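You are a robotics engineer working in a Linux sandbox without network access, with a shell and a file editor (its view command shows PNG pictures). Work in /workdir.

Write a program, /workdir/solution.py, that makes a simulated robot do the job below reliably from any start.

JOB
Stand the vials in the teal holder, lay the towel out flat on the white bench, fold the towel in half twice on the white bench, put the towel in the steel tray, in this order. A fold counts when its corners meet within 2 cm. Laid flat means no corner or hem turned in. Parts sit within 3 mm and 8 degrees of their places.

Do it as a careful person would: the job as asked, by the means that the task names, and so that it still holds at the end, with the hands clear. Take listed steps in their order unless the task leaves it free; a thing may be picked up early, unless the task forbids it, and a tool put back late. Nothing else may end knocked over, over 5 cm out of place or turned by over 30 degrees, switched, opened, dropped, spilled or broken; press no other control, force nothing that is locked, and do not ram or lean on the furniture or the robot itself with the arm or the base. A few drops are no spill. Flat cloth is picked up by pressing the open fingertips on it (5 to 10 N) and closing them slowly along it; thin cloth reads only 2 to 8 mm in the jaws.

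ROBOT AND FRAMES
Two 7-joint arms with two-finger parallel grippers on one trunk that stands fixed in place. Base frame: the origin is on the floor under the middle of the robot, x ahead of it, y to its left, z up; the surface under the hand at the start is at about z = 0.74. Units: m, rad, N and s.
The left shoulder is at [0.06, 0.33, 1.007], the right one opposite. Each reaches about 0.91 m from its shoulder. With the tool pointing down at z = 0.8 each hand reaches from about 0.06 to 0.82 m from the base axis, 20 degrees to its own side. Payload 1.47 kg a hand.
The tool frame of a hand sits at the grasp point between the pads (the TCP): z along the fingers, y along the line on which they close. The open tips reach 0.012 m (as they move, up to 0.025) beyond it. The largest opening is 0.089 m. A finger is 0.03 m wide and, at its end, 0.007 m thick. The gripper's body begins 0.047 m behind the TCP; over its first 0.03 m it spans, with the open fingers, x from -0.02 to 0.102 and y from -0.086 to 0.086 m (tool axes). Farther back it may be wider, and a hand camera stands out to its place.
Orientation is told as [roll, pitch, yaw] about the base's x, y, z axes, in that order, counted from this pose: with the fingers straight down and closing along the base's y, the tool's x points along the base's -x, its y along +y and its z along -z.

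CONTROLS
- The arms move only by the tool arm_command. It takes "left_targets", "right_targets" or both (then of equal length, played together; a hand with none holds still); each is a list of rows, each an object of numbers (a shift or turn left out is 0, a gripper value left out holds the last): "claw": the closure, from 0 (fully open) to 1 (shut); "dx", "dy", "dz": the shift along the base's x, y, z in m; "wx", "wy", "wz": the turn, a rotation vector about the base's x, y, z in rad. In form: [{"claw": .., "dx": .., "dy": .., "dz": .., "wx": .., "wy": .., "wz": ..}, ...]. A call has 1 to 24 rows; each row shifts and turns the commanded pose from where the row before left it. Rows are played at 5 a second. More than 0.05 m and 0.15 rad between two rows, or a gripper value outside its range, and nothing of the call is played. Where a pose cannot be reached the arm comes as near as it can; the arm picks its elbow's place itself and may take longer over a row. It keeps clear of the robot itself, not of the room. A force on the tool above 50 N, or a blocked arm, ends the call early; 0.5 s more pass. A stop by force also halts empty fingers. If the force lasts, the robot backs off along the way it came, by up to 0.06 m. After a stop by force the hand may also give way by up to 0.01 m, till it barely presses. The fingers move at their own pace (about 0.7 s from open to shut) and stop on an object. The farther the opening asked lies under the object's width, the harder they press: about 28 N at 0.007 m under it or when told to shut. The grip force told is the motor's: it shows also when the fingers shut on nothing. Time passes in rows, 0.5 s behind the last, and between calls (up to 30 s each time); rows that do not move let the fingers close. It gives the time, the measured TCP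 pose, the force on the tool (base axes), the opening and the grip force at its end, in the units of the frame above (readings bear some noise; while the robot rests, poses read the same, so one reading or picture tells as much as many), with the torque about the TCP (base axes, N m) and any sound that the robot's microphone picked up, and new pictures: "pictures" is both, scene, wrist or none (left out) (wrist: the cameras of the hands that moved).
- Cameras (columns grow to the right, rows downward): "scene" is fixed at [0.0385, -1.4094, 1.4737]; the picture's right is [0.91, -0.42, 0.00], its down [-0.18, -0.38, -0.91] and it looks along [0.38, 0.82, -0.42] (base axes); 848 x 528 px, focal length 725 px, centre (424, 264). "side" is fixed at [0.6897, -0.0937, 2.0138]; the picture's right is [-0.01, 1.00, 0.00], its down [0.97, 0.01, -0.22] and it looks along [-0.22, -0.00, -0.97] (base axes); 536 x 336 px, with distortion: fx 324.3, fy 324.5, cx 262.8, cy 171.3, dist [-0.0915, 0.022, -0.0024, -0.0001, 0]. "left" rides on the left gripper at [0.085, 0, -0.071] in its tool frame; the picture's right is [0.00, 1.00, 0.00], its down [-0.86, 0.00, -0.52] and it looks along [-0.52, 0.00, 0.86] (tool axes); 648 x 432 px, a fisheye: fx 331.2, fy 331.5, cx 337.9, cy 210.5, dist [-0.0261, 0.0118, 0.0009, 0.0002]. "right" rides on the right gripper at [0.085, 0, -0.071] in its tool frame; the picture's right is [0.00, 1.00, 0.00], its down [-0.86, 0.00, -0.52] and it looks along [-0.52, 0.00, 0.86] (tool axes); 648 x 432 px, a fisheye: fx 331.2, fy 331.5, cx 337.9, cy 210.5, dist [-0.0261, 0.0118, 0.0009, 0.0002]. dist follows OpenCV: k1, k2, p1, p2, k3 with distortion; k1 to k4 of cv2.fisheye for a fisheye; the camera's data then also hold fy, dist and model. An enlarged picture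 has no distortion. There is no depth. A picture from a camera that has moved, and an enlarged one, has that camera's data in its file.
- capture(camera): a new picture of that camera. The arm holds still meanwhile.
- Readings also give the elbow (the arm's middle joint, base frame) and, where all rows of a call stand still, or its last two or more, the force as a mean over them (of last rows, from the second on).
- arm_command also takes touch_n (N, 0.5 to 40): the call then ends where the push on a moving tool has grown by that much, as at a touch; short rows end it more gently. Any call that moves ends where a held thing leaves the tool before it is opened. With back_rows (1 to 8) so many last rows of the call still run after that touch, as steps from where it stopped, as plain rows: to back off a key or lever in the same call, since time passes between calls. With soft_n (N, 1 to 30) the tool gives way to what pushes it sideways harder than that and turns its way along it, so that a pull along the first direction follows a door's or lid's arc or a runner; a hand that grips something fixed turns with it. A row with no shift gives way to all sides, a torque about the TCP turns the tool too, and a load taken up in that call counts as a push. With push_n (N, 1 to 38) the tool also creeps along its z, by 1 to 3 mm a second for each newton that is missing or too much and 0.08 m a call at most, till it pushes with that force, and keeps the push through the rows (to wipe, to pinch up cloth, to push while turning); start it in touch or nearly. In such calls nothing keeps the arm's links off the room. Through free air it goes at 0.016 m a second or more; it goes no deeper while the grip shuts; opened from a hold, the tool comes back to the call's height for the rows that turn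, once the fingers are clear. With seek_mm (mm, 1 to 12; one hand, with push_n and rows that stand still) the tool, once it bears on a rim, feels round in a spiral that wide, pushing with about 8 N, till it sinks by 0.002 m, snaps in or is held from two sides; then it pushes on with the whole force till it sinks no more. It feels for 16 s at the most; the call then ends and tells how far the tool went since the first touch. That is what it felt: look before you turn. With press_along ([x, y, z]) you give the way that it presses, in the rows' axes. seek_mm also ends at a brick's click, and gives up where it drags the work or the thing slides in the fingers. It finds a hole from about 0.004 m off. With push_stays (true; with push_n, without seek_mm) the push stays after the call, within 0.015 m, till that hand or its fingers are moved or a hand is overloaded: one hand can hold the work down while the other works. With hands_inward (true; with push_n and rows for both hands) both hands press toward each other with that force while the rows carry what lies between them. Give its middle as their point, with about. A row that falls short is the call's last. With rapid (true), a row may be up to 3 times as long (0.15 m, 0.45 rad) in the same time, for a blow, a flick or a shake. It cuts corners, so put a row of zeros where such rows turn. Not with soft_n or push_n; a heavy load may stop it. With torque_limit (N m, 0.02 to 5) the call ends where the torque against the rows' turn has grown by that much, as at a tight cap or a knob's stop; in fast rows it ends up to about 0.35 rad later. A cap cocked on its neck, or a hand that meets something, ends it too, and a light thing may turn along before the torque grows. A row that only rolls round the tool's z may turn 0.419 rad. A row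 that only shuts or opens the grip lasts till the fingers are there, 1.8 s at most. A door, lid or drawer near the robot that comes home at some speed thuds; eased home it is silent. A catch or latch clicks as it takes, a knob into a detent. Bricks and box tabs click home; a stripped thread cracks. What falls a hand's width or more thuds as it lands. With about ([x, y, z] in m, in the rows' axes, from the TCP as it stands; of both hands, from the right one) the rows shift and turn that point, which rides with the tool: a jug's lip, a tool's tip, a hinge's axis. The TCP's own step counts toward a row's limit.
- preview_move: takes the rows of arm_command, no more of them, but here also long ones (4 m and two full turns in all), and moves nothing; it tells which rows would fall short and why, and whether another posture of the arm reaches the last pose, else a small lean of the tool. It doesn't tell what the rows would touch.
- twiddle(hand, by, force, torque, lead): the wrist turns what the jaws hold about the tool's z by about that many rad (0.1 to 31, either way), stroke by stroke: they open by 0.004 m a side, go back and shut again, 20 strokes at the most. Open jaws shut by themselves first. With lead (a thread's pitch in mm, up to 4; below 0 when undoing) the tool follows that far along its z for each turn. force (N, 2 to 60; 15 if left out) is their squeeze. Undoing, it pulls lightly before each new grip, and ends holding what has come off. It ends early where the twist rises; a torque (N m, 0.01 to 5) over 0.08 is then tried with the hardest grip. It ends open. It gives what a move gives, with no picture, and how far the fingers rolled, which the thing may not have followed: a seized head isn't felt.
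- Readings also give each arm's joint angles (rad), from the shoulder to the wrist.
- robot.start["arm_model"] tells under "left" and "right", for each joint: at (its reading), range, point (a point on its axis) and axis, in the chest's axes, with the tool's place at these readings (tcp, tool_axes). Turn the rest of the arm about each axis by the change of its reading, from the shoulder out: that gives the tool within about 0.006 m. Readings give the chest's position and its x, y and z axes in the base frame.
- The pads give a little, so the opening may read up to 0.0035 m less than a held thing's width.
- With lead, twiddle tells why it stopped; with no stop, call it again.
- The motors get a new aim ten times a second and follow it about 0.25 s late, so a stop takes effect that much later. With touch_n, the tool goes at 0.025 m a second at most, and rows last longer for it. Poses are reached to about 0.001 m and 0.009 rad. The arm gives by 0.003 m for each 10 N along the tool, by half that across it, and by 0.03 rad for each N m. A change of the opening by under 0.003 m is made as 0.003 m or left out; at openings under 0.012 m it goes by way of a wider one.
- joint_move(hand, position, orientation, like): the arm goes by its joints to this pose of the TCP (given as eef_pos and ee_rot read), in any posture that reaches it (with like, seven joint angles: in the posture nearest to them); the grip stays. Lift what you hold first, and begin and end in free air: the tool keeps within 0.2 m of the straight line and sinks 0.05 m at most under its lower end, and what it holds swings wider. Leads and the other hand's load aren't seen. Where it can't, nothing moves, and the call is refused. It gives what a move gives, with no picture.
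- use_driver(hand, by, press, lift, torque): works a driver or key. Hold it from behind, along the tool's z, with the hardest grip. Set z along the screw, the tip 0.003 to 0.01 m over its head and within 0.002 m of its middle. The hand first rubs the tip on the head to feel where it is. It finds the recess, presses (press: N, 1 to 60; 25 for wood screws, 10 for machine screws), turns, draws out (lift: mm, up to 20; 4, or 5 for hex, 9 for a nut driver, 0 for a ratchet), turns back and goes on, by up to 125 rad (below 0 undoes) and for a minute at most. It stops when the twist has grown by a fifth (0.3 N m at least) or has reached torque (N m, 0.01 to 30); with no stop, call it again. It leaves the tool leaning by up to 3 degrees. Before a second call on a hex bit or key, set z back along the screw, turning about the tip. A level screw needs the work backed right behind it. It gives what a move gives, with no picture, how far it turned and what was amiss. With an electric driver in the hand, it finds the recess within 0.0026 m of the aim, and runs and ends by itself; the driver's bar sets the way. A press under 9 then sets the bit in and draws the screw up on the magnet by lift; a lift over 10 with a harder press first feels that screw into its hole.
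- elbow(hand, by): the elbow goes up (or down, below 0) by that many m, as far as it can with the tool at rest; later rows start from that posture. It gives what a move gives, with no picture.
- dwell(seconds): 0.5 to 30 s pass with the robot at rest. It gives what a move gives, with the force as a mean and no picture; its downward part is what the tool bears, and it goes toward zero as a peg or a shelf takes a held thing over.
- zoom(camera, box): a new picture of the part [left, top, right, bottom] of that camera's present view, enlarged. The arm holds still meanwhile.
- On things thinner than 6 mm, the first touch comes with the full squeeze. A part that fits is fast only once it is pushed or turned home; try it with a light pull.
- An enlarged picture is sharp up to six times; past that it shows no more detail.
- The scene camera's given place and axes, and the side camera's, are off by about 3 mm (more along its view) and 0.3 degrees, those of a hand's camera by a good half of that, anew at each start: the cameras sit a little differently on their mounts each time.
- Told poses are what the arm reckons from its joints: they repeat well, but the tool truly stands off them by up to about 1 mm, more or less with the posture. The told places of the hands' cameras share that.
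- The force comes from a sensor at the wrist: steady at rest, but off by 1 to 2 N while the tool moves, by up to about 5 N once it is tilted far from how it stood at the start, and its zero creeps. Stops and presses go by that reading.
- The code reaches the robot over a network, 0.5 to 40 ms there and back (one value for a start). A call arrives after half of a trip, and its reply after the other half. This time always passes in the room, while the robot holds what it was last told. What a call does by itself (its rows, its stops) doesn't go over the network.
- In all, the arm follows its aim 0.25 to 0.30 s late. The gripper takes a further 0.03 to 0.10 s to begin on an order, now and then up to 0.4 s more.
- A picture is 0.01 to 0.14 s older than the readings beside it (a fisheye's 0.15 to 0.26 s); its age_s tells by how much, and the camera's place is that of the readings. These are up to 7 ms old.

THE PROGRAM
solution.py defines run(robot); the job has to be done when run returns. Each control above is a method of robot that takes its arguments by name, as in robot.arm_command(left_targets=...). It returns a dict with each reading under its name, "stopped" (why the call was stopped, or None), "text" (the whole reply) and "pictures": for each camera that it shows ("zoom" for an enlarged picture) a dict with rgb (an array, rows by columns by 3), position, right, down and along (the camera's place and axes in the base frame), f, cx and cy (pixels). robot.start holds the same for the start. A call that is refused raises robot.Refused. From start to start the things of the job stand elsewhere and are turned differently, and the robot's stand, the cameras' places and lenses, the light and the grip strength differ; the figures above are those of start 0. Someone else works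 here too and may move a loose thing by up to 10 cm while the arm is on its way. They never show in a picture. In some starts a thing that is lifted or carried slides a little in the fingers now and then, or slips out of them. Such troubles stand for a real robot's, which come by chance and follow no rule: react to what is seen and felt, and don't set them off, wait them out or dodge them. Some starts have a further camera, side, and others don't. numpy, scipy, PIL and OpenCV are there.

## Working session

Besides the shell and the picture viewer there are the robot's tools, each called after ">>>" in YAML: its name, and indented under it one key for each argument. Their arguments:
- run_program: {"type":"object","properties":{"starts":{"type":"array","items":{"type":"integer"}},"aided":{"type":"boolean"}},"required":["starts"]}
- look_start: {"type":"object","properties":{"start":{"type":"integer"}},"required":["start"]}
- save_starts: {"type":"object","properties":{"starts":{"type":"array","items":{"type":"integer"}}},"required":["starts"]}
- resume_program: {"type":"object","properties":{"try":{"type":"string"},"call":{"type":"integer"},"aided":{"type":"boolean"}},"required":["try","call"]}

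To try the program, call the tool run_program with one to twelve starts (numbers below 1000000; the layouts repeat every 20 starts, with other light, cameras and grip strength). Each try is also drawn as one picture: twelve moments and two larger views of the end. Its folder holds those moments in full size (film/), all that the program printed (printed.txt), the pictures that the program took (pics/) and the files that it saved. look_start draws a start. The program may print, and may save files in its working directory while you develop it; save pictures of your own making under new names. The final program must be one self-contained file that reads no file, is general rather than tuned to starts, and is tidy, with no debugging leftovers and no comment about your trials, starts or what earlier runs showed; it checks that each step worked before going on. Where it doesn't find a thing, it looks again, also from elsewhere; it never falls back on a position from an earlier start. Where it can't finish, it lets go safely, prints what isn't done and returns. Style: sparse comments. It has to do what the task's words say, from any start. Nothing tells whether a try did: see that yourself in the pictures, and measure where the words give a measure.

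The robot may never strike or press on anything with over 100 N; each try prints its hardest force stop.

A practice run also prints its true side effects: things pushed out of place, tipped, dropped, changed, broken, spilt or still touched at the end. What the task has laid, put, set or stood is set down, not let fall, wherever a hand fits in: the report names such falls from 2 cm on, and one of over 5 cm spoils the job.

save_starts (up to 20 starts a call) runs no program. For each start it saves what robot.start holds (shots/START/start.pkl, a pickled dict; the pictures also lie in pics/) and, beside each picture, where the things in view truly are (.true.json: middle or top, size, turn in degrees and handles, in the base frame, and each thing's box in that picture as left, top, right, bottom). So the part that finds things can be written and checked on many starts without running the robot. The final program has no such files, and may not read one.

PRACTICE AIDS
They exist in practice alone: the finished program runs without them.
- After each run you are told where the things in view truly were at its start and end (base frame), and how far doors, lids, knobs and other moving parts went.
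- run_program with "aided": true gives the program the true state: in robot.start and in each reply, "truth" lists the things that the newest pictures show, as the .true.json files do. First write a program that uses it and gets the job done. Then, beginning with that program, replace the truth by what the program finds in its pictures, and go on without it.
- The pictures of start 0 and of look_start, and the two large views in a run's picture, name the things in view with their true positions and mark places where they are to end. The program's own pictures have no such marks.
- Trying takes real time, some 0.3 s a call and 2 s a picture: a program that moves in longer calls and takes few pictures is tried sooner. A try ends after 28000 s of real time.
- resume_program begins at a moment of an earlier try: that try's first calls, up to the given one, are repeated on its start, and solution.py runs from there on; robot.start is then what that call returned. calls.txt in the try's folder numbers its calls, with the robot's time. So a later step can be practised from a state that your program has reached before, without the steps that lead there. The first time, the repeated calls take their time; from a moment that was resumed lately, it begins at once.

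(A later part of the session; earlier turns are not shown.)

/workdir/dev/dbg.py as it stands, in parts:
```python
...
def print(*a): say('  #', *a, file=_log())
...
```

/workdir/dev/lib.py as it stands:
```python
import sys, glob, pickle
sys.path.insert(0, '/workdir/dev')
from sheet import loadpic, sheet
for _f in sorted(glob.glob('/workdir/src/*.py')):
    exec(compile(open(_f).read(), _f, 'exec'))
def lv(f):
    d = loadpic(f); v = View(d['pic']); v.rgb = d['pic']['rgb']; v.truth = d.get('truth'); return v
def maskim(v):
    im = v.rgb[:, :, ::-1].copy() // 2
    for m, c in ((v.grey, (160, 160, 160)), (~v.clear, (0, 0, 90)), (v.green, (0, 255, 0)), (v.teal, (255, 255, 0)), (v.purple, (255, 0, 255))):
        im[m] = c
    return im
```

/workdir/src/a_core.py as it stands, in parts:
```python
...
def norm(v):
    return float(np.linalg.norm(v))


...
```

View /workdir/view/s.png

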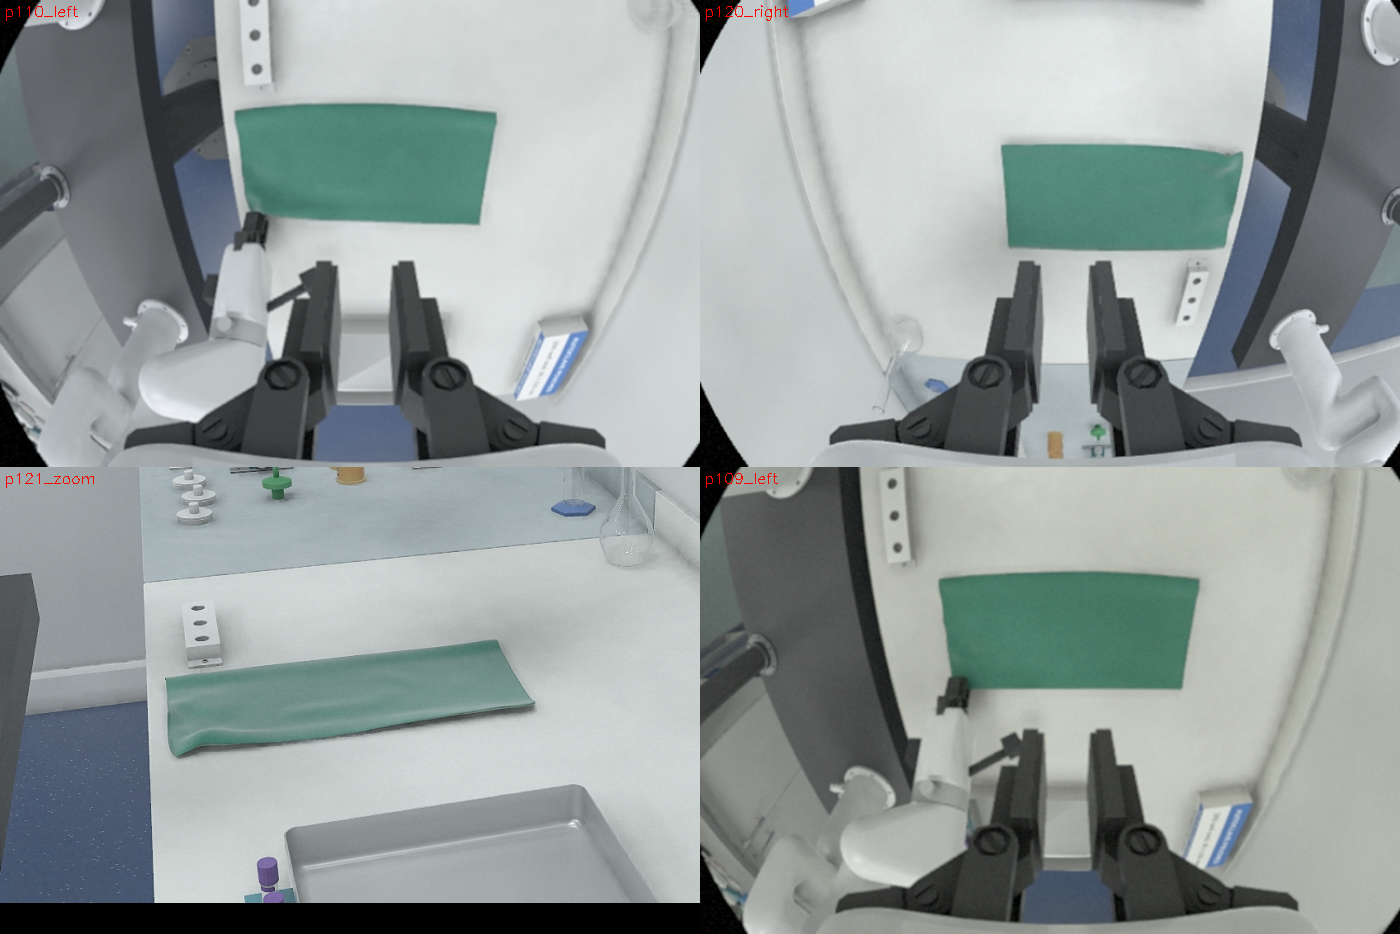

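```bash
cd /workdir && sed -n '/== stow/,$p' runs/093_start639/log.txt | cut -c1-200 | head -48; echo; for d in runs/093_start6* runs/085* runs/080* runs/070*; do echo ${d#runs/} $(sed -n '/== stow/,/widths/p' $d/log.txt | grep arm_command | tail -5 | sed 's/.* w0/w0/; s/ j7.*//' | tr '\n' '|'); done
```

```text
  # == stow
181 arm_command 3s t=328.7 R n9 [0.4906,-0.0188,0.8474] r[-0.1,-0.0,1.66] F[0.1,-0.1,-0.3] w0.0395 g0 j7 2.17 
182 capture 2s {'camera': 'right'} [[0.654,0.154,0.743],[0.65,0.156,0.749],[0.655,0.154,0.741],[0.659,0.153,0.742]] open 0.26 top 0.755
  # take right [ 0.4944 -0.0346] [ 0.494  -0.0362] -4.62 [0.0896 0.0085]
183 arm_command 5s t=330.3 R n5 [0.4916,-0.0193,0.7668] r[-0.09,-0.0,1.66] F[-0.4,-0.6,3.1] w0.0395 g0 j7 2.17 
184 arm_command 4s t=331.1 R n1 [0.492,-0.0194,0.7665] r[-0.09,-0.0,1.66] F[-0.7,-0.4,4.8] w0.0400 g0 j7 2.17 
185 arm_command 3s t=331.8 R n1 [0.4921,-0.0194,0.7664] r[-0.09,-0.0,1.66] F[-1.8,-0.9,7.2] w0.0400 g1 j7 2.17 
186 arm_command 6s t=333.0 R n3 [0.4987,-0.0176,0.7663] r[-0.09,-0.0,1.67] F[-3.8,-0.7,7.7] w0.0403 g2 j7 2.15 
187 arm_command 4s t=333.9 R n1 [0.5016,-0.0171,0.7675] r[-0.1,-0.01,1.67] F[0.4,-0.5,6.8] w0.0247 g1 j7 2.15 
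188 arm_command 11s t=335.6 R n1 [0.5023,-0.0172,0.7688] r[-0.1,-0.01,1.67] F[0.6,-0.2,8.1] w0.0148 g11 j7 2.15 
189 arm_command 8s t=337.1 R n1 [0.5018,-0.0167,0.77] r[-0.1,-0.01,1.67] F[-1.5,-0.5,11.7] w0.0075 g11 j7 2.15 
190 arm_command 11s t=339.0 R n4 [0.4998,-0.0184,0.7956] r[-0.09,-0.0,1.66] F[0.4,-0.1,-0.7] w0.0021 g28 j7 2.15 
  # widths [0.0021]
191 arm_command 8s t=340.7 R n5 [0.5044,-0.0204,0.8043] r[-0.25,-0.18,1.69] F[0.4,-0.1,-0.5] w0.0016 g28 j7 2.00 
192 zoom 1s {'camera': 'scene','box': [325,251,433,331]} [[0.648,0.15,0.743],[0.631,0.143,0.749],[0.649,0.15,0.741],[0.653,0.149,0.742]] open 0.24 top 0.791
  #   peek raised 192 [0.0161, 0.0016]
  #   TRUE n192 open 0.24 top 0.791 [[0.648, 0.15, 0.743], [0.631, 0.143, 0.749], [0.649, 0.15, 0.741], [0.653, 0.149, 0.742]] d [2, 4, 5, 19, 21, 24]
193 capture 2s {'camera': 'left'} [[0.648,0.15,0.743],[0.631,0.143,0.749],[0.649,0.15,0.741],[0.653,0.149,0.742]] open 0.24 top 0.791
  # pack corner [0.4776 0.1427] [0.469  0.1333]
194 joint_move 10s t=344.0 L n0 [0.5591,0.1746,0.8582] r[0.8,0.0,-1.98] F[-0.5,-0.1,0.1] w0.0161 g0 j7 1.62 R n0 [0.5044,-0.0202,0.8042] r[-0.25,-0.18,1.69] F[0.2,-0.1,-0.6] w0.0016 g28 j7 2.00 {'hand
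195 arm_command 5s t=345.5 L n4 [0.4435,0.1235,0.8278] r[0.8,-0.0,-1.98] F[-0.3,-0.1,0.2] w0.0699 g0 j7 1.49 
196 arm_command 7s t=347.2 R n6 [0.5039,-0.0202,0.8047] r[-0.24,-0.18,1.69] F[0.3,-0.2,-0.4] w0.0016 g28 j7 2.00 
197 arm_command 10s t=349.2 L n7 [0.4828,0.0369,0.7883] r[0.8,-0.0,-1.98] F[-0.3,0.1,0.2] w0.0699 g0 j7 1.36 
198 zoom 2s {'camera': 'left','box': [138,135,538,385]} [[0.648,0.15,0.743],[0.631,0.143,0.749],[0.649,0.15,0.741],[0.653,0.149,0.742]] open 0.24 top 0.791
  #   peek entry 198 [0.0699, 0.0016]
  #   TRUE n198 open 0.24 top 0.791 [[0.648, 0.15, 0.743], [0.631, 0.143, 0.749], [0.649, 0.15, 0.741], [0.653, 0.149, 0.742]] d [2, 4, 5, 19, 21, 24]
199 arm_command 28s t=353.2 L n17 [0.5344,0.0753,0.7856] r[0.8,-0.0,-1.98] F[-0.5,0.0,0.2] w0.0699 g0 j7 1.37 
200 arm_command 10s t=354.8 L n5 [0.5272,0.0889,0.7857] r[0.8,-0.0,-1.98] F[-0.5,0.2,-0.2] w0.0699 g0 j7 1.39 R n5 [0.4982,-0.0191,0.7851] r[-0.24,-0.11,1.68] F[0.2,-0.5,-0.1] w0.0016 g27 j7 2.15 
201 arm_command 9s t=356.3 L n5 [0.52,0.112,0.7854] r[0.8,-0.0,-1.98] F[-0.2,0.2,0.6] w0.0699 g0 j7 1.41 {'touch_n': 8.0}
202 zoom 2s {'camera': 'left','box': [138,135,538,385]} [[0.653,0.149,0.743],[0.637,0.143,0.749],[0.655,0.149,0.741],[0.659,0.148,0.742]] open 0.24 top 0.786
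  #   peek scooped 202 [0.0699, 0.0016]
  #   TRUE n202 open 0.24 top 0.786 [[0.653, 0.149, 0.743], [0.637, 0.143, 0.749], [0.655, 0.149, 0.741], [0.659, 0.148, 0.742]] d [3, 4, 6, 18, 21, 24]
203 arm_command 10s t=358.5 L n8 [0.4954,0.1226,0.7666] r[0.81,-0.0,-1.98] F[0.4,-0.6,4.8] w0.0044 g28 j7 1.42 
  # widths [0.0044, 0.0016]
204 arm_command 17s t=360.9 L n8 [0.5225,0.1216,0.8129] r[0.11,-0.35,-1.57] F[-0.4,-0.2,-0.5] w0.0039 g28 j7 1.89 R n8 [0.5248,-0.0188,0.8237] r[-0.09,-0.09,1.6] F[0.1,-0.3,-0.6] w0.0016 g28 j7 2.09 
205 arm_command 5s t=362.0 R n1 [0.5246,-0.0188,0.8235] r[-0.09,-0.09,1.6] F[0.1,-0.2,-0.5] w0.0499 g0 j7 2.09 
206 arm_command 50s t=374.9 R n12 [0.5228,0.0419,0.81] r[-0.09,-0.09,1.6] F[0.2,0.8,-0.3] w0.0039 g3 j7 2.20 
  # handed [0.0039, 0.0039]
207 arm_command 14s t=377.1 L n6 [0.522,0.1221,0.9228] r[0.11,-0.35,-1.57] F[-0.7,0.2,-0.2] w0.0400 g0 j7 1.73 
208 arm_command 9s t=379.3 L n8 [0.4259,0.2851,1.1402] r[0.0,-0.0,-1.58] F[-0.1,-0.1,0.1] w0.0161 g0 j7 1.35 
209 capture 2s {'camera': 'left'} [[0.638,0.157,0.743],[0.622,0.151,0.749],[0.639,0.158,0.741],[0.643,0.157,0.742]] open 0.2 top 0.826
  # tray seen [ 0.4767 -0.2644] [0. 1.]
210 arm_command 26s t=384.5 R n23 [0.494,-0.1682,0.8291] r[-0.29,-0.09,-3.13] F[0.1,0.3,-0.8] w0.0039 g3 j7 -0.05 
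211 zoom 1s {'camera': 'scene','box': [145,91,525,409]} [[0.381,-0.049,0.744],[0.386,-0.065,0.749],[0.38,-0.048,0.741],[0.381,-0.044,0.742]] open 0.2 top 0.84
  #   peek hang 211 [0.0161, 0.0039]
  #   TRUE n211 open 0.20 top 0.840 [[0.381, -0.049, 0.744], [0.386, -0.065, 0.749], [0.38, -0.048, 0.741], [0.381, -0.044, 0.742]] d [3, 4, 5, 17, 20, 23]
212 arm_command 6s t=385.9 L n4 [0.3758,0.1153,1.1402] r[0.0,0.0,-1.57] F[-0.4,-0.1,-0.2] w0.0161 g0 j7 1.66 
213 capture 2s {'camera': 'left'} [[0.381,-0.049,0.744],[0.386,-0.065,0.749],[0.38,-0.048,0.741],[0.381,-0.044,0.742]] open 0.2 top 0.84

093_start620 w0.0404 g2|w0.0244 g0|w0.0132 g2|w0.0044 g27|w0.0040 g27|
093_start621 w0.0403 g2|w0.0252 g1|w0.0137 g1|w0.0067 g7|w0.0044 g21|
093_start622 w0.0404 g2|w0.0244 g0|w0.0127 g0|w0.0043 g27|w0.0043 g27|
093_start624
093_start625 w0.0408 g3|w0.0252 g0|w0.0117 g2|w0.0052 g14|w0.0047 g14|
093_start626 w0.0413 g2|w0.0252 g0|w0.0120 g4|w0.0044 g28|w0.0036 g28|
093_start628
093_start631 w0.0407 g3|w0.0253 g1|w0.0115 g2|w0.0044 g20|w0.0044 g21|
093_start635 w0.0405 g2|w0.0249 g1|w0.0132 g1|w0.0048 g23|w0.0045 g22|
093_start639 w0.0403 g2|w0.0247 g1|w0.0148 g11|w0.0075 g11|w0.0021 g28|
093_start644 w0.0405 g2|w0.0257 g1|w0.0128 g1|w0.0044 g28|w0.0041 g28|
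093_start659 w0.0405 g2|w0.0243 g0|w0.0127 g1|w0.0049 g27|w0.0041 g27|
085_start544 w0.0405 g2|w0.0244 g0|w0.0128 g1|w0.0059 g7|w0.0055 g5|
085_start580 w0.0405 g2|w0.0251 g0|w0.0127 g1|w0.0043 g27|w0.0041 g28|
085_start581 w0.0411 g2|w0.0255 g0|w0.0129 g1|w0.0048 g28|w0.0041 g28|
085_start583 w0.0403 g2|w0.0244 g0|w0.0132 g1|w0.0043 g29|w0.0040 g28|
085_start584 w0.0411 g2|w0.0253 g0|w0.0128 g1|w0.0048 g28|w0.0044 g28|
085_start586 w0.0404 g2|w0.0248 g1|w0.0132 g2|w0.0048 g26|w0.0044 g26|
085_start591 w0.0408 g3|w0.0248 g0|w0.0135 g2|w0.0073 g9|w0.0065 g8|
085_start595 w0.0403 g3|w0.0255 g1|w0.0133 g2|w0.0064 g10|w0.0043 g27|
085_start599 w0.0404 g2|w0.0256 g1|w0.0127 g0|w0.0044 g28|w0.0040 g28|
085_start604 w0.0408 g2|w0.0248 g1|w0.0121 g3|w0.0048 g22|w0.0044 g22|
085_start611 w0.0409 g4|w0.0249 g1|w0.0132 g1|w0.0064 g9|w0.0039 g28|
085_start619 w0.0403 g3|w0.0244 g0|w0.0129 g1|w0.0044 g28|w0.0041 g28|
080_start500 w0.0408 g3|w0.0251 g1|w0.0143 g6|w0.0073 g21|w0.0043 g28|
080_start501 w0.0405 g2|w0.0248 g0|w0.0131 g1|w0.0044 g24|w0.0039 g24|
080_start502 w0.0408 g2|w0.0248 g1|w0.0132 g1|w0.0048 g22|w0.0044 g22|
080_start504 w0.0403 g2|w0.0248 g1|w0.0133 g1|w0.0056 g6|w0.0053 g4|
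080_start506 w0.0410 g2|w0.0245 g0|w0.0137 g2|w0.0065 g9|w0.0047 g22|
080_start508 w0.0409 g2|w0.0252 g1|w0.0128 g1|w0.0059 g13|w0.0043 g27|
080_start511 w0.0413 g3|w0.0257 g1|w0.0127 g1|w0.0049 g18|w0.0043 g17|
080_start515 w0.0403 g2|w0.0244 g0|w0.0129 g1|w0.0043 g28|w0.0040 g28|
080_start519 w0.0405 g2|w0.0243 g0|w0.0127 g1|w0.0044 g28|w0.0040 g28|
080_start524 w0.0405 g2|w0.0253 g0|w0.0123 g1|w0.0044 g28|w0.0040 g28|
080_start531
080_start539 w0.0403 g2|w0.0244 g0|w0.0129 g2|w0.0050 g28|w0.0040 g28|
070_start460 w0.0389 g1|w0.0227 g1|w0.0148 g8|w0.0094 g20|w0.0043 g12|
070_start461 w0.0386 g2|w0.0222 g3|w0.0133 g5|w0.0062 g10|w0.0023 g26|
070_start462 w0.0388 g1|w0.0224 g2|w0.0139 g4|w0.0044 g7|w0.0031 g4|
070_start464 w0.0381 g1|w0.0245 g1|w0.0145 g6|w0.0060 g17|w0.0041 g28|
070_start465 w0.0379 g1|w0.0244 g1|w0.0132 g2|w0.0052 g7|w0.0048 g6|
070_start466 w0.0388 g0|w0.0220 g3|w0.0127 g3|w0.0047 g4|w0.0029 g28|
070_start471 w0.0384 g1|w0.0239 g2|w0.0124 g2|w0.0036 g7|w0.0032 g6|
070_start475 w0.0389 g1|w0.0239 g2|w0.0128 g2|w0.0040 g28|w0.0040 g27|
070_start479
070_start484
070_start491
070_start495 w0.0375 g0|w0.0239 g1|w0.0133 g3|w0.0087 g15|w0.0056 g5|
```

```bash
cd /workdir && cat dev/rel.py; python3 dev/rel.py runs/085* runs/080* runs/070*
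```

```text
# corners relative to the lowest one after each step (mm)
import sys,re,numpy as np
for d in sys.argv[1:]:
    t=open(d+'/log.txt').read(); parts=re.split(r'== (\w+)',t); out=[d.split('start')[-1]]
    for name,body in zip(parts[1::2],parts[2::2]):
        T=re.findall(r'TRUE n\d+ open \S+ top \S+ (.*) d ',body)
        if not T or name=='spread': out.append(''.join(x[0] for x in re.findall(r'NOTE (\w+)',body)).ljust(4)); continue
        c=np.array(eval(T[-1]))*1000; f=lambda v:'%3d%3d%3d'%tuple(np.rint(v))
        if name=='fold_once':
            c=c[np.argsort(c[:,0])]; out.append('| F1')
            for p in (c[:2],c[2:]): p=p[np.argsort(p[:,2])]; out.append(f(p[1]-p[0])+';')
        else:
            c=c[np.argsort(c[:,2])]; out.append('| '+name[-2:]); out+= [f(p-c[0])+';' for p in c[1:]]
    print(*out)
544 ddhh | F1   1 10  0;  -5 -8 17; | in   0  0  2;   1  4  5;  -7  9  7; | ow   0  3  1;  -3  4  5;  -6 -3  8;
580 dh   | F1   0  5  1;   2  2  1; | in   2  3  2;   3  4  6;  -7  6  9; | ow   0  5  2;  -2  6  6;  -2 -1  9;
581 dh   | F1   5  1 14;   2  1  1; | in   3  2  1;   1  5  3;  -1  7  6; | ow  -1  4  2;  -4  3  3;  -5  0  7;
583 dhh  | F1   5  4  2;  -5 -6 11; | in   0 -3  3;  -5 10  5;  -3  8  5; | ow   2  0  5;  -7  2  8;  -8 -3  9;
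584 ddh  | F1   0  2  1;   2  0  2; | in   1  2  2;   5  5  8;  -5  8 11; | ow   1  3  1;  -4  5  8;  -5 -2 11;
586 dh   | F1   1  3  1;  -5 -3 15; | in  -1  2  4;   7 -1  6;  -2  4 10; | ow   0  0  4;   3  6  8;   0 -1 11;
591 dhh  | F1   2 11  1;   3  4  1; | in   2  3  2;   5 11  6;  -6 15  7; | ow  -1  3  1;  -9  4  7;  -9 -3  9;
595 dhh  | F1   4  1  5;   3  2  2; | in   2  3  1;   4  3  3;  -4  8  7; | ow   0  4  2;  -1  6  3;  -4 -1  8;
599 dh   | F1   0 -3  0;   2 -2  3; | in   2  2  2;   5  2  6;  -4  7  9; | ow  -1  3  2;  -1  5  7;  -5 -1  9;
604 dhh  | F1   0  3  1;   0  0  8; | in   2  1  4;   4  4  7;  -4 10  8; | ow   0  3  6;  -2  5  8;  -6  0  9;
611 dhh  | F1   0  3  1;  -2  7  1; | in  -1  4  2;   6  9  4;  -6 15  8; | ow  -2  0  2;  -8  2  5; -12 -6  9;
619 dh   | F1   1  2  0;   5  2  1; | in   2  5  1;   6  1  7;   0  5 11; | ow  -2  5  2;   2  7  7;  -2  1 10;
500 dh   | F1   4  1  2;   6  2  1; | in   6  3  2;  -2  8  9;  -4  9 10; | ow  -8  1  0;  -1  1  9;  -7  1 11;
501 dhh  | F1   1  2  4;   3  1  1; | in   2  1  1;   6  4  3;  -3  8  7; | ow   6 -1  1;   9  1  2;   1  2  7;
502 dhh  | F1   8  6  0;   2  0  3; | in   2  1  2;  -4  3  4;  -5  7  5; | ow  -7  2  0;  -1 -1  2;  -5  5  4;
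504 dh   | F1   2  3  9;   3  1  1; | in   3  2  1;   4  3  3;  -3  4  9; | ow   5 -1  1;  10 -5  5;   1 -3 10;
506 dh   | F1   0  5  1;   1  1  1; | in   0  4  2;   5  8  4;  -3  8  8; | ow  -6  1  0;   4  4  3;  -6  6  8;
508 dh   | F1   2  3  2;   1  0  5; | in   3  1  1;   5  8  6;   1  8  9; | ow  -5  0  0;   2  5  7;  -4  5  9;
511 dh   | F1   0  2  1;  -2 -3 11; | in   2  0  4;   2  7  8;  -9 10 10; | ow   5 -1  4;   7  3  7;  -1  6 10;
515 dhhh | F1   0  3  1;   2 -3  1; | in  -2  4  1;   3  3  6;  -8  8  8; | ow  -6  2  0;   4 -1  5;  -2  0  9;
519 dh   | F1   1  3  7;   3  2  1; | in   3  3  1;   6  0  2;  -2  5  7; | ow   5  2  1;   8  0  3;   1  3  8;
524 ddhh | F1   2  4  3;   5 -1  1; | in   5  1  2;   8  0  3;  -1  3  9; | ow  -8  0  0;   3  0  4;  -6  3 10;
531 dh   | F1   8 35  0;  11  2  0; | in  99 21  0; -13222  0;   2180  0;
539 dh   | F1   5  4  6;   3  1  5; | in   4  1  3;  -1  9  6;  -4  9 11; | ow   4  5  3;   6 -1  3;  -4  6  9;
460 dhh  | F1  -1  2  1;   0  1  1; | in   2  2  2;   4  7  4;  -5  9  8; | ow   9  0  1;  14  4  6;  10  0  8;
461 dh   | F1   6 20  0;   8  2  0; | in  -1 -6  0;   4 -9 10;  -4-12 14; | ow  -2 -4  0;  -2-27 10; -17-28 13;
462 dh   | F1   4  0  7;   6  1  1; | in   5  2  1;   6 -4  3;  -1  2  8; | ow   3 -2  1;   8-19  5;  -6-16 10;
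464 dh   | F1   6  2 15;   5  0  2; | in  -3-10  0;   1 -9  1;  -9  5 10; | ow  -6  2  0;  -1  3  1; -10  7 11;
465 dh   | F1   1  4  1;   2  2  7; | in   3  3  1;   5  1  7;  -4  7 10; | ow   4  0  2;  10 -6  7;   4 -6  9;
466 dh   | F1   0 -5  0;   6  2  1; | in   2  5  1;   3  0  7;  -7  3 11; | ow   2 -3  0;   5-14  8; -14 -9 10;
471 dh   | F1   1  3  7;   0  4  0; | in   1  5  1;   4 -2  4;  -6  4 11; | ow   2 -2  0;   3-14  6; -14-10 10;
475 dh   | F1   5  0  1;   2  3  1; | in   1  3  2;   2  6  6;  -5 10  7; | ow   3  1  2;   5  4  6;  -2  6  7;
479
484 ddsdd
491 dh   | F1   2  2  1;  -1 -8 23;
495 dh   | F1   2  1  1;   4  4  0; | in   3  4  1;   3 -1  8;  -7  8 11; | ow   6  2  2;   7 -3  7;   1  2 10;
```

```bash
cd /workdir && grep -E "NOTE|TRUE|widths|apart|corners|take " runs/093_start628/log.txt | cut -c1-220; cat > dev/tri.py <<'E'
# after each diagonal lay: apex offset; then what the next step read and gave
import sys,re,numpy as np
for d in sys.argv[1:]:
    t=open(d+'/log.txt').read().split('== fold_once')[0]; parts=re.split(r'NOTE (\w+)',t); out=[d[5:8]+'/'+d[-3:]]
    for name,body in zip(parts[1::2],parts[2::2]):
        T=re.findall(r'TRUE n\d+ open (\S+) top \S+ (.*) d (.*)',body); W=re.findall(r'widths (.*)',body)
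        if not T: continue
        o,c,dd=T[-1]; dd=eval(dd); c=np.array(eval(c))*1000
        s='%s[%s] o%s'%(name[0],'/'.join('%.1f'%(1e3*w) for w in eval(W[-1])) if W else '',o[1:] if o[0]=='0' else o)
        if float(o)<.7:
            i,j=min(((i,j) for i in range(4) for j in range(i)),key=lambda k:np.linalg.norm(c[k[0]]-c[k[1]]))
            if c[i,2]>c[j,2]: i,j=j,i
            s+=' (%d,%d,%d)'%tuple(c[j]-c[i])
        out.append(s)
    print(*out,sep='  ')
E
python3 dev/tri.py runs/069* runs/070* runs/080* runs/085* runs/093*
```

```text
  #   TRUE n47 open 0.24 top 0.813 [[0.473, 0.168, 0.741], [0.423, 0.067, 0.75], [0.546, 0.221, 0.741], [0.496, 0.336, 0.741]] d [90, 113, 125, 170, 197, 279]
  # corners [([0.499, 0.335], 1.24), ([0.423, 0.073], 1.66), ([0.481, 0.085], 1.81), ([0.605, 0.193], 1.89), ([0.393, 0.198], 2.26), ([0.528, 0.139], 2.43)]
  # NOTE diag
  # take left [0.4986 0.3352] [0.4977 0.3372] 4.69 [ 0. -0.]
  # take right [0.4231 0.0731] [0.4114 0.0673] -2.11 [0. 0.]
  # widths [0.0029, 0.0019]
  # apart 0.39085664721235663 [ 0.1 -0.9 -0.4] [-0.4 -0.2 -0.6] 0.0029 0.0019
  #   TRUE n67 open 0.49 top 0.780 [[0.408, -0.046, 0.745], [0.563, -0.166, 0.748], [0.496, 0.0, 0.741], [0.639, 0.212, 0.741]] d [99, 179, 196, 256, 346, 386]
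  # corners [([0.411, -0.044], 1.54), ([0.638, 0.211], 1.57), ([0.581, -0.187], 1.78), ([0.629, -0.177], 2.47), ([0.683, 0.144], 2.5)]
  # NOTE diag
  # take left [0.638  0.2112] [0.6366 0.2123] 4.66 [ 0. -0.]
  # take right [ 0.5808 -0.1872] [ 0.5744 -0.1941] -2.03 [0. 0.]
  # widths [0.0102, 0.0026]
  # apart 0.39004460613502356 [ 0. -1.  0.] [ 0.   0.8 -0.6] 0.0102 0.0026
  #   TRUE n87 open 0.42 top 0.775 [[0.422, -0.076, 0.745], [0.594, -0.251, 0.741], [0.426, -0.064, 0.741], [0.645, 0.189, 0.747]] d [13, 245, 251, 335, 346, 443]
  # corners [([0.653, 0.183], 0.76), ([0.6, -0.251], 1.57), ([0.427, -0.077], 1.86), ([0.633, -0.233], 2.51)]
  # NOTE hem
  # take left [0.6529 0.1829] [0.6473 0.1861] 4.19 [0. 0.]
  # take right [ 0.4268 -0.0766] [ 0.417  -0.0727] -2.29 [ 0.0151 -0.0131]
  # widths [0.0029, 0.0029]
  # apart 0.3144161120273321 [ 0.  -0.3  0. ] [ 0.1  0.  -0.7] 0.0029 0.0029
  # apart 0.3247935421613685 [-0.4 -1.1 -0.1] [ 0.1  0.6 -0.4] 0.0029 0.0029
  #   TRUE n109 open 0.45 top 0.776 [[0.329, -0.171, 0.751], [0.582, -0.096, 0.741], [0.328, -0.16, 0.749], [0.339, 0.175, 0.747]] d [11, 262, 264, 335, 346, 364]
  # corners [([0.333, 0.173], 0.75), ([0.329, -0.169], 1.74), ([0.619, -0.118], 1.88), ([0.603, -0.151], 2.41)]
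  # NOTE shake
  # take right [ 0.6192 -0.118 ] [ 0.6112 -0.1192] -2.87 [0. 0.]
  # widths [0.0038]
  #   TRUE n135 open 0.39 top 0.780 [[0.523, -0.084, 0.741], [0.68, -0.113, 0.741], [0.48, -0.089, 0.744], [0.447, 0.151, 0.741]] d [43, 160, 201, 242, 247, 352]
  # corners [([0.443, 0.149], 1.24), ([0.705, -0.14], 1.64), ([0.569, -0.169], 2.3), ([0.469, -0.115], 2.33)]
  # NOTE diag
  # take left [0.4434 0.1489] [0.4441 0.1502] 5.03 [0. 0.]
  # take right [ 0.7052 -0.14  ] [ 0.7033 -0.1367] -3.17 [ 0. -0.]
  # widths [0.0032, 0.0109]
  # apart 0.3898923128421544 [-0.4 -2.3  0.5] [ 0.3  2.3 -0.6] 0.0032 0.0048
  #   TRUE n151 open 0.44 top 0.774 [[0.414, -0.062, 0.754], [0.666, -0.182, 0.741], [0.428, -0.047, 0.748], [0.67, 0.163, 0.741]] d [21, 274, 279, 320, 341, 345]
069/444  d[1.9/0.0] o.26 (-65,-44,0)  d[1.9/1.9] o.53 (-83,-23,0)  h[2.9/2.9] o.95
069/449  d[2.0/2.4] o.44 (-43,-45,9)  h[2.8/2.0] o.97
069/450  d[2.7/1.9] o.47 (-70,-50,7)  h[2.7/2.7] o.94
069/451  d[2.1/2.1] o.50 (-64,-11,1)  h[2.8/2.8] o.95
069/452  d[2.0/2.0] o.48 (-81,-45,5)  h[10.0/2.7] o.98
069/453  d[3.2/2.1] o.47 (-62,-51,7)  h[2.9/2.9] o.94
069/454  d[2.4/1.6] o.54 (-91,-21,2)  h[2.9/2.9] o.97
069/455  d[3.5/0.0] o.26 (-61,-43,0)  d[4.5/2.6] o.45 (-104,-24,2)  h[] o.45 (-104,-24,2)  h[] o.45 (-104,-24,2)  s[2.9] o.35 (-21,-73,5)
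069/456  d[2.7/1.6] o.49 (-70,-6,1)  h[2.7/2.7] o.94
069/457  d[2.4/2.0] o.47 (-77,-24,3)  h[2.7/2.7] o.99
069/458  d[2.9/1.5] o.52 (-90,-22,0)  h[2.4/2.9] o.97
069/459  d[2.0/2.0] o.44 (-53,1,1)  h[3.6/2.9] o.97
070/460  d[2.9/1.4] o.55 (-92,2,1)  h[2.9/3.2] o.97  h[2.9/2.5] o.98
070/461  d[2.7/1.6] o.47 (-56,-20,2)  h[2.7/2.7] o.94
070/462  d[2.0/2.0] o.40 (-17,-43,8)  h[2.7/2.7] o.97
070/464  d[2.4/1.5] o.44 (-41,2,7)  h[2.7/2.7] o.96
070/465  d[2.8/2.0] o.51 (-88,-3,1)  h[2.0/2.8] o.99
070/466  d[2.1/1.5] o.44 (-54,-5,2)  h[2.9/2.9] o.97
070/471  d[1.7/2.1] o.46 (-69,-17,2)  h[2.7/2.7] o.97
070/475  d[2.3/2.7] o.46 (-67,-33,4)  h[2.7/2.1] o.97
070/479
070/484  d[3.0/0.0] o.28 (-70,-66,1)  d[3.3/0.0] o.30 (-61,-81,1)  s[2.2] o.40 (-36,-51,22)  d[4.1/2.2] o.41 (130,-117,2)  d[3.3/4.4] o.29 (72,-61,2)
070/491  d[2.8/2.1] o.56 (-98,-9,1)  h[10.8/2.8] o.99
070/495  d[1.9/1.9] o.44 (-47,-37,5)  h[3.1/2.8] o.96
080/500  d[1.9/1.6] o.42 (-35,-40,7)  h[2.4/2.7] o.98
080/501  d[3.2/2.1] o.48 (-63,-11,2)  h[2.8/2.8] o.95  h[2.8/2.8] o.97
080/502  d[3.2/1.6] o.54 (-96,-9,1)  h[2.4/2.8] o.97  h[2.8/2.8] o.99
080/504  d[2.5/1.5] o.53 (-94,-32,2)  h[2.8/2.8] o.97
080/506  d[10.8/1.4] o.52 (-85,-19,9)  h[8.6/2.9] o.96
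080/508  d[12.1/1.6] o.47 (-56,0,2)  h[2.0/2.9] o.94
080/511  d[3.5/2.4] o.49 (-63,-2,0)  h[2.7/2.7] o.96
080/515  d[3.3/2.0] o.43 (-110,-34,1)  h[3.6/2.6] o.79  h[2.3/2.6] o.94  h[2.6/2.6] o.98
080/519  d[2.1/1.5] o.52 (-76,-20,3)  h[2.9/2.9] o.97
080/524  d[3.3/1.5] o.44 (-54,-14,3)  d[2.9/3.3] o.45 (-39,31,3)  h[2.9/2.9] o.81  h[3.3/2.9] o.94
080/531  d[2.9/2.0] o.52 (-84,12,1)  h[2.9/2.9] o.96
080/539  d[3.6/2.0] o.51 (-80,-17,3)  h[2.6/2.3] o.98
085/544  d[2.9/2.0] o.45 (-57,-39,2)  d[2.9/11.7] o.47 (-57,22,3)  h[2.0/2.9] o.97  h[2.9/2.9] o.97
085/580  d[1.9/1.6] o.50 (-65,6,6)  h[2.7/2.7] o.95
085/581  d[3.0/1.5] o.47 (-73,-49,12)  h[3.0/2.2] o.98
085/583  d[3.6/1.7] o.52 (-95,-22,1)  h[2.3/2.6] o.97  h[2.6/2.6] o.98
085/584  d[2.9/0.0] o.27 (-64,-64,1)  d[2.4/2.0] o.52 (-77,-19,5)  h[2.4/2.9] o.99
085/586  d[2.7/1.6] o.45 (-52,2,1)  h[2.7/2.7] o.94
085/591  d[1.9/1.6] o.49 (-61,10,1)  h[2.4/2.7] o.96  h[2.7/2.7] o.98
085/595  d[2.9/2.3] o.43 (-45,-35,4)  h[2.3/2.9] o.94  h[2.9/2.3] o.98
085/599  d[3.2/1.6] o.47 (-51,8,1)  h[2.9/2.9] o.95
085/604  d[3.2/2.0] o.49 (-65,-16,4)  h[2.4/2.7] o.88  h[2.0/2.4] o.99
085/611  d[2.8/2.0] o.44 (-122,-29,4)  h[3.1/2.8] o.87  h[2.8/2.8] o.98
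085/619  d[1.9/1.9] o.45 (-52,-49,0)  h[2.2/3.0] o.94
093/620  d[2.8/2.0] o.44 (-54,-42,6)  h[2.8/2.8] o.98
093/621  d[3.3/1.9] o.45 (-53,8,2)  h[2.2/3.0] o.98
093/622  d[2.9/1.9] o.49 (-73,-37,4)  d[2.9/4.8] o.50 (-87,53,3)  h[2.9/2.9] o.95  h[2.9/2.9] o.97
093/624  d[3.1/2.0] o.50 (-85,-30,1)  h[2.7/2.7] o.99
093/625  d[2.1/2.1] o.43 (-43,2,3)  h[2.3/3.1] o.97  h[2.9/2.9] o.97
093/626  d[2.0/2.0] o.46 (-51,-52,6)  h[2.7/3.2] o.96  h[2.7/2.7] o.98
093/628  d[2.9/1.9] o.49 (-88,-46,4)  d[10.2/2.6] o.42 (-4,-12,4)  h[2.9/2.9] o.45 (1,-11,2)  s[3.8] o.39 (-43,-5,3)  d[3.2/10.9] o.44 (-14,-15,6)
093/631  d[2.1/2.3] o.45 (-48,-33,0)  h[2.8/2.8] o1.00
093/635  d[2.1/2.4] o.44 (-62,-38,0)  h[2.7/2.7] o1.00
093/639  d[2.9/2.1] o.47 (-25,21,11)  d[2.9/9.6] o.56 (-74,84,5)  h[2.9/2.1] o.94  h[2.1/2.1] o.98
093/644  d[2.0/2.0] o.45 (-53,-1,2)  h[2.0/2.7] o.98
093/659  d[2.7/1.9] o.39 (-76,-72,6)  h[3.5/2.7] o.89  h[3.2/2.7] o.99
```

```bash
cd /workdir && cat dev/story.py | head -40; SKIP=1 COLS=5 MAX=2 python3 dev/story.py runs/080_start524 runs/085_start544 runs/093_start622 runs/093_start628 runs/093_start639
```

```text
# story.py run-dirs : one row per run of plan-view mosaics at each two-camera look, with true corners
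exec(open('/workdir/dev/lib.py').read())
import re, os
def plan_image(vs, centre=(0.53, 0.0), half=(0.3, 0.36), cell=0.003):
    g = grid(np.array(centre), along(0.0), half, cell); tot = 0; w = 1e-9
    for v in vs:
        c = v.sample(np.dstack([v.rgb, v.clear]), g, CLOTH_Z); n = (((g - v.origin[:2]) ** 2).sum(2) + 0.05) ** -8 * (c[..., 3] > 0.99)
        tot = tot + c[..., :3] * n[..., None]; w = w + n
    im = np.uint8(np.clip(255 * (tot / w[..., None] / 255) ** 0.75, 0, 255))[:, :, ::-1].copy()
    for t in vs[-1].truth or []:
        if t['name'] == 'towel':
            for i, p in enumerate(t['own_corners']):
                q = np.rint((p[:2] - g[0, 0]) / cell).astype(int); cv2.circle(im, (q[1], q[0]), 2, [(0,0,255),(255,0,0),(0,255,255),(255,0,255)][i], -1)
    return im
def looks(d):
    fs = sorted(glob.glob(d + '/p*_left.pkl')); out = []
    for f in fs:
        n = int(re.search(r'p(\d+)_left', f).group(1)); g = '%s/p%03d_right.pkl' % (d, n + 1)
        if os.path.exists(g) and pickle.load(open(f, 'rb'))['pic']['position'][2] > 1.1: out.append((n, f, g))
    return out
if __name__ == '__main__':
    skip = int(os.environ.get('SKIP', 1)); cols = int(os.environ.get('COLS', 8)); ims = []; names = []
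    for d in sys.argv[1:]:
        L = looks(d)[skip:][:int(os.environ.get('MAX', 99))]
        for n, f, g in L:
            vs = [lv(f), lv(g)]; c = find_towel(vs)
            ims.append(plan_image(vs, c.box.centre if c else (0.5, 0), (0.24, 0.28), 0.56 / (1920 // cols))); names.append(d.split('start')[-1] + ':%d' % (n + 1))
        while len(ims) % cols and not os.environ.get('PACK'): ims.append(np.zeros((9, 90, 3), np.uint8)); names.append('')
    sheet('/workdir/view/s.png', ims, cols, 1920 // cols, names)
```

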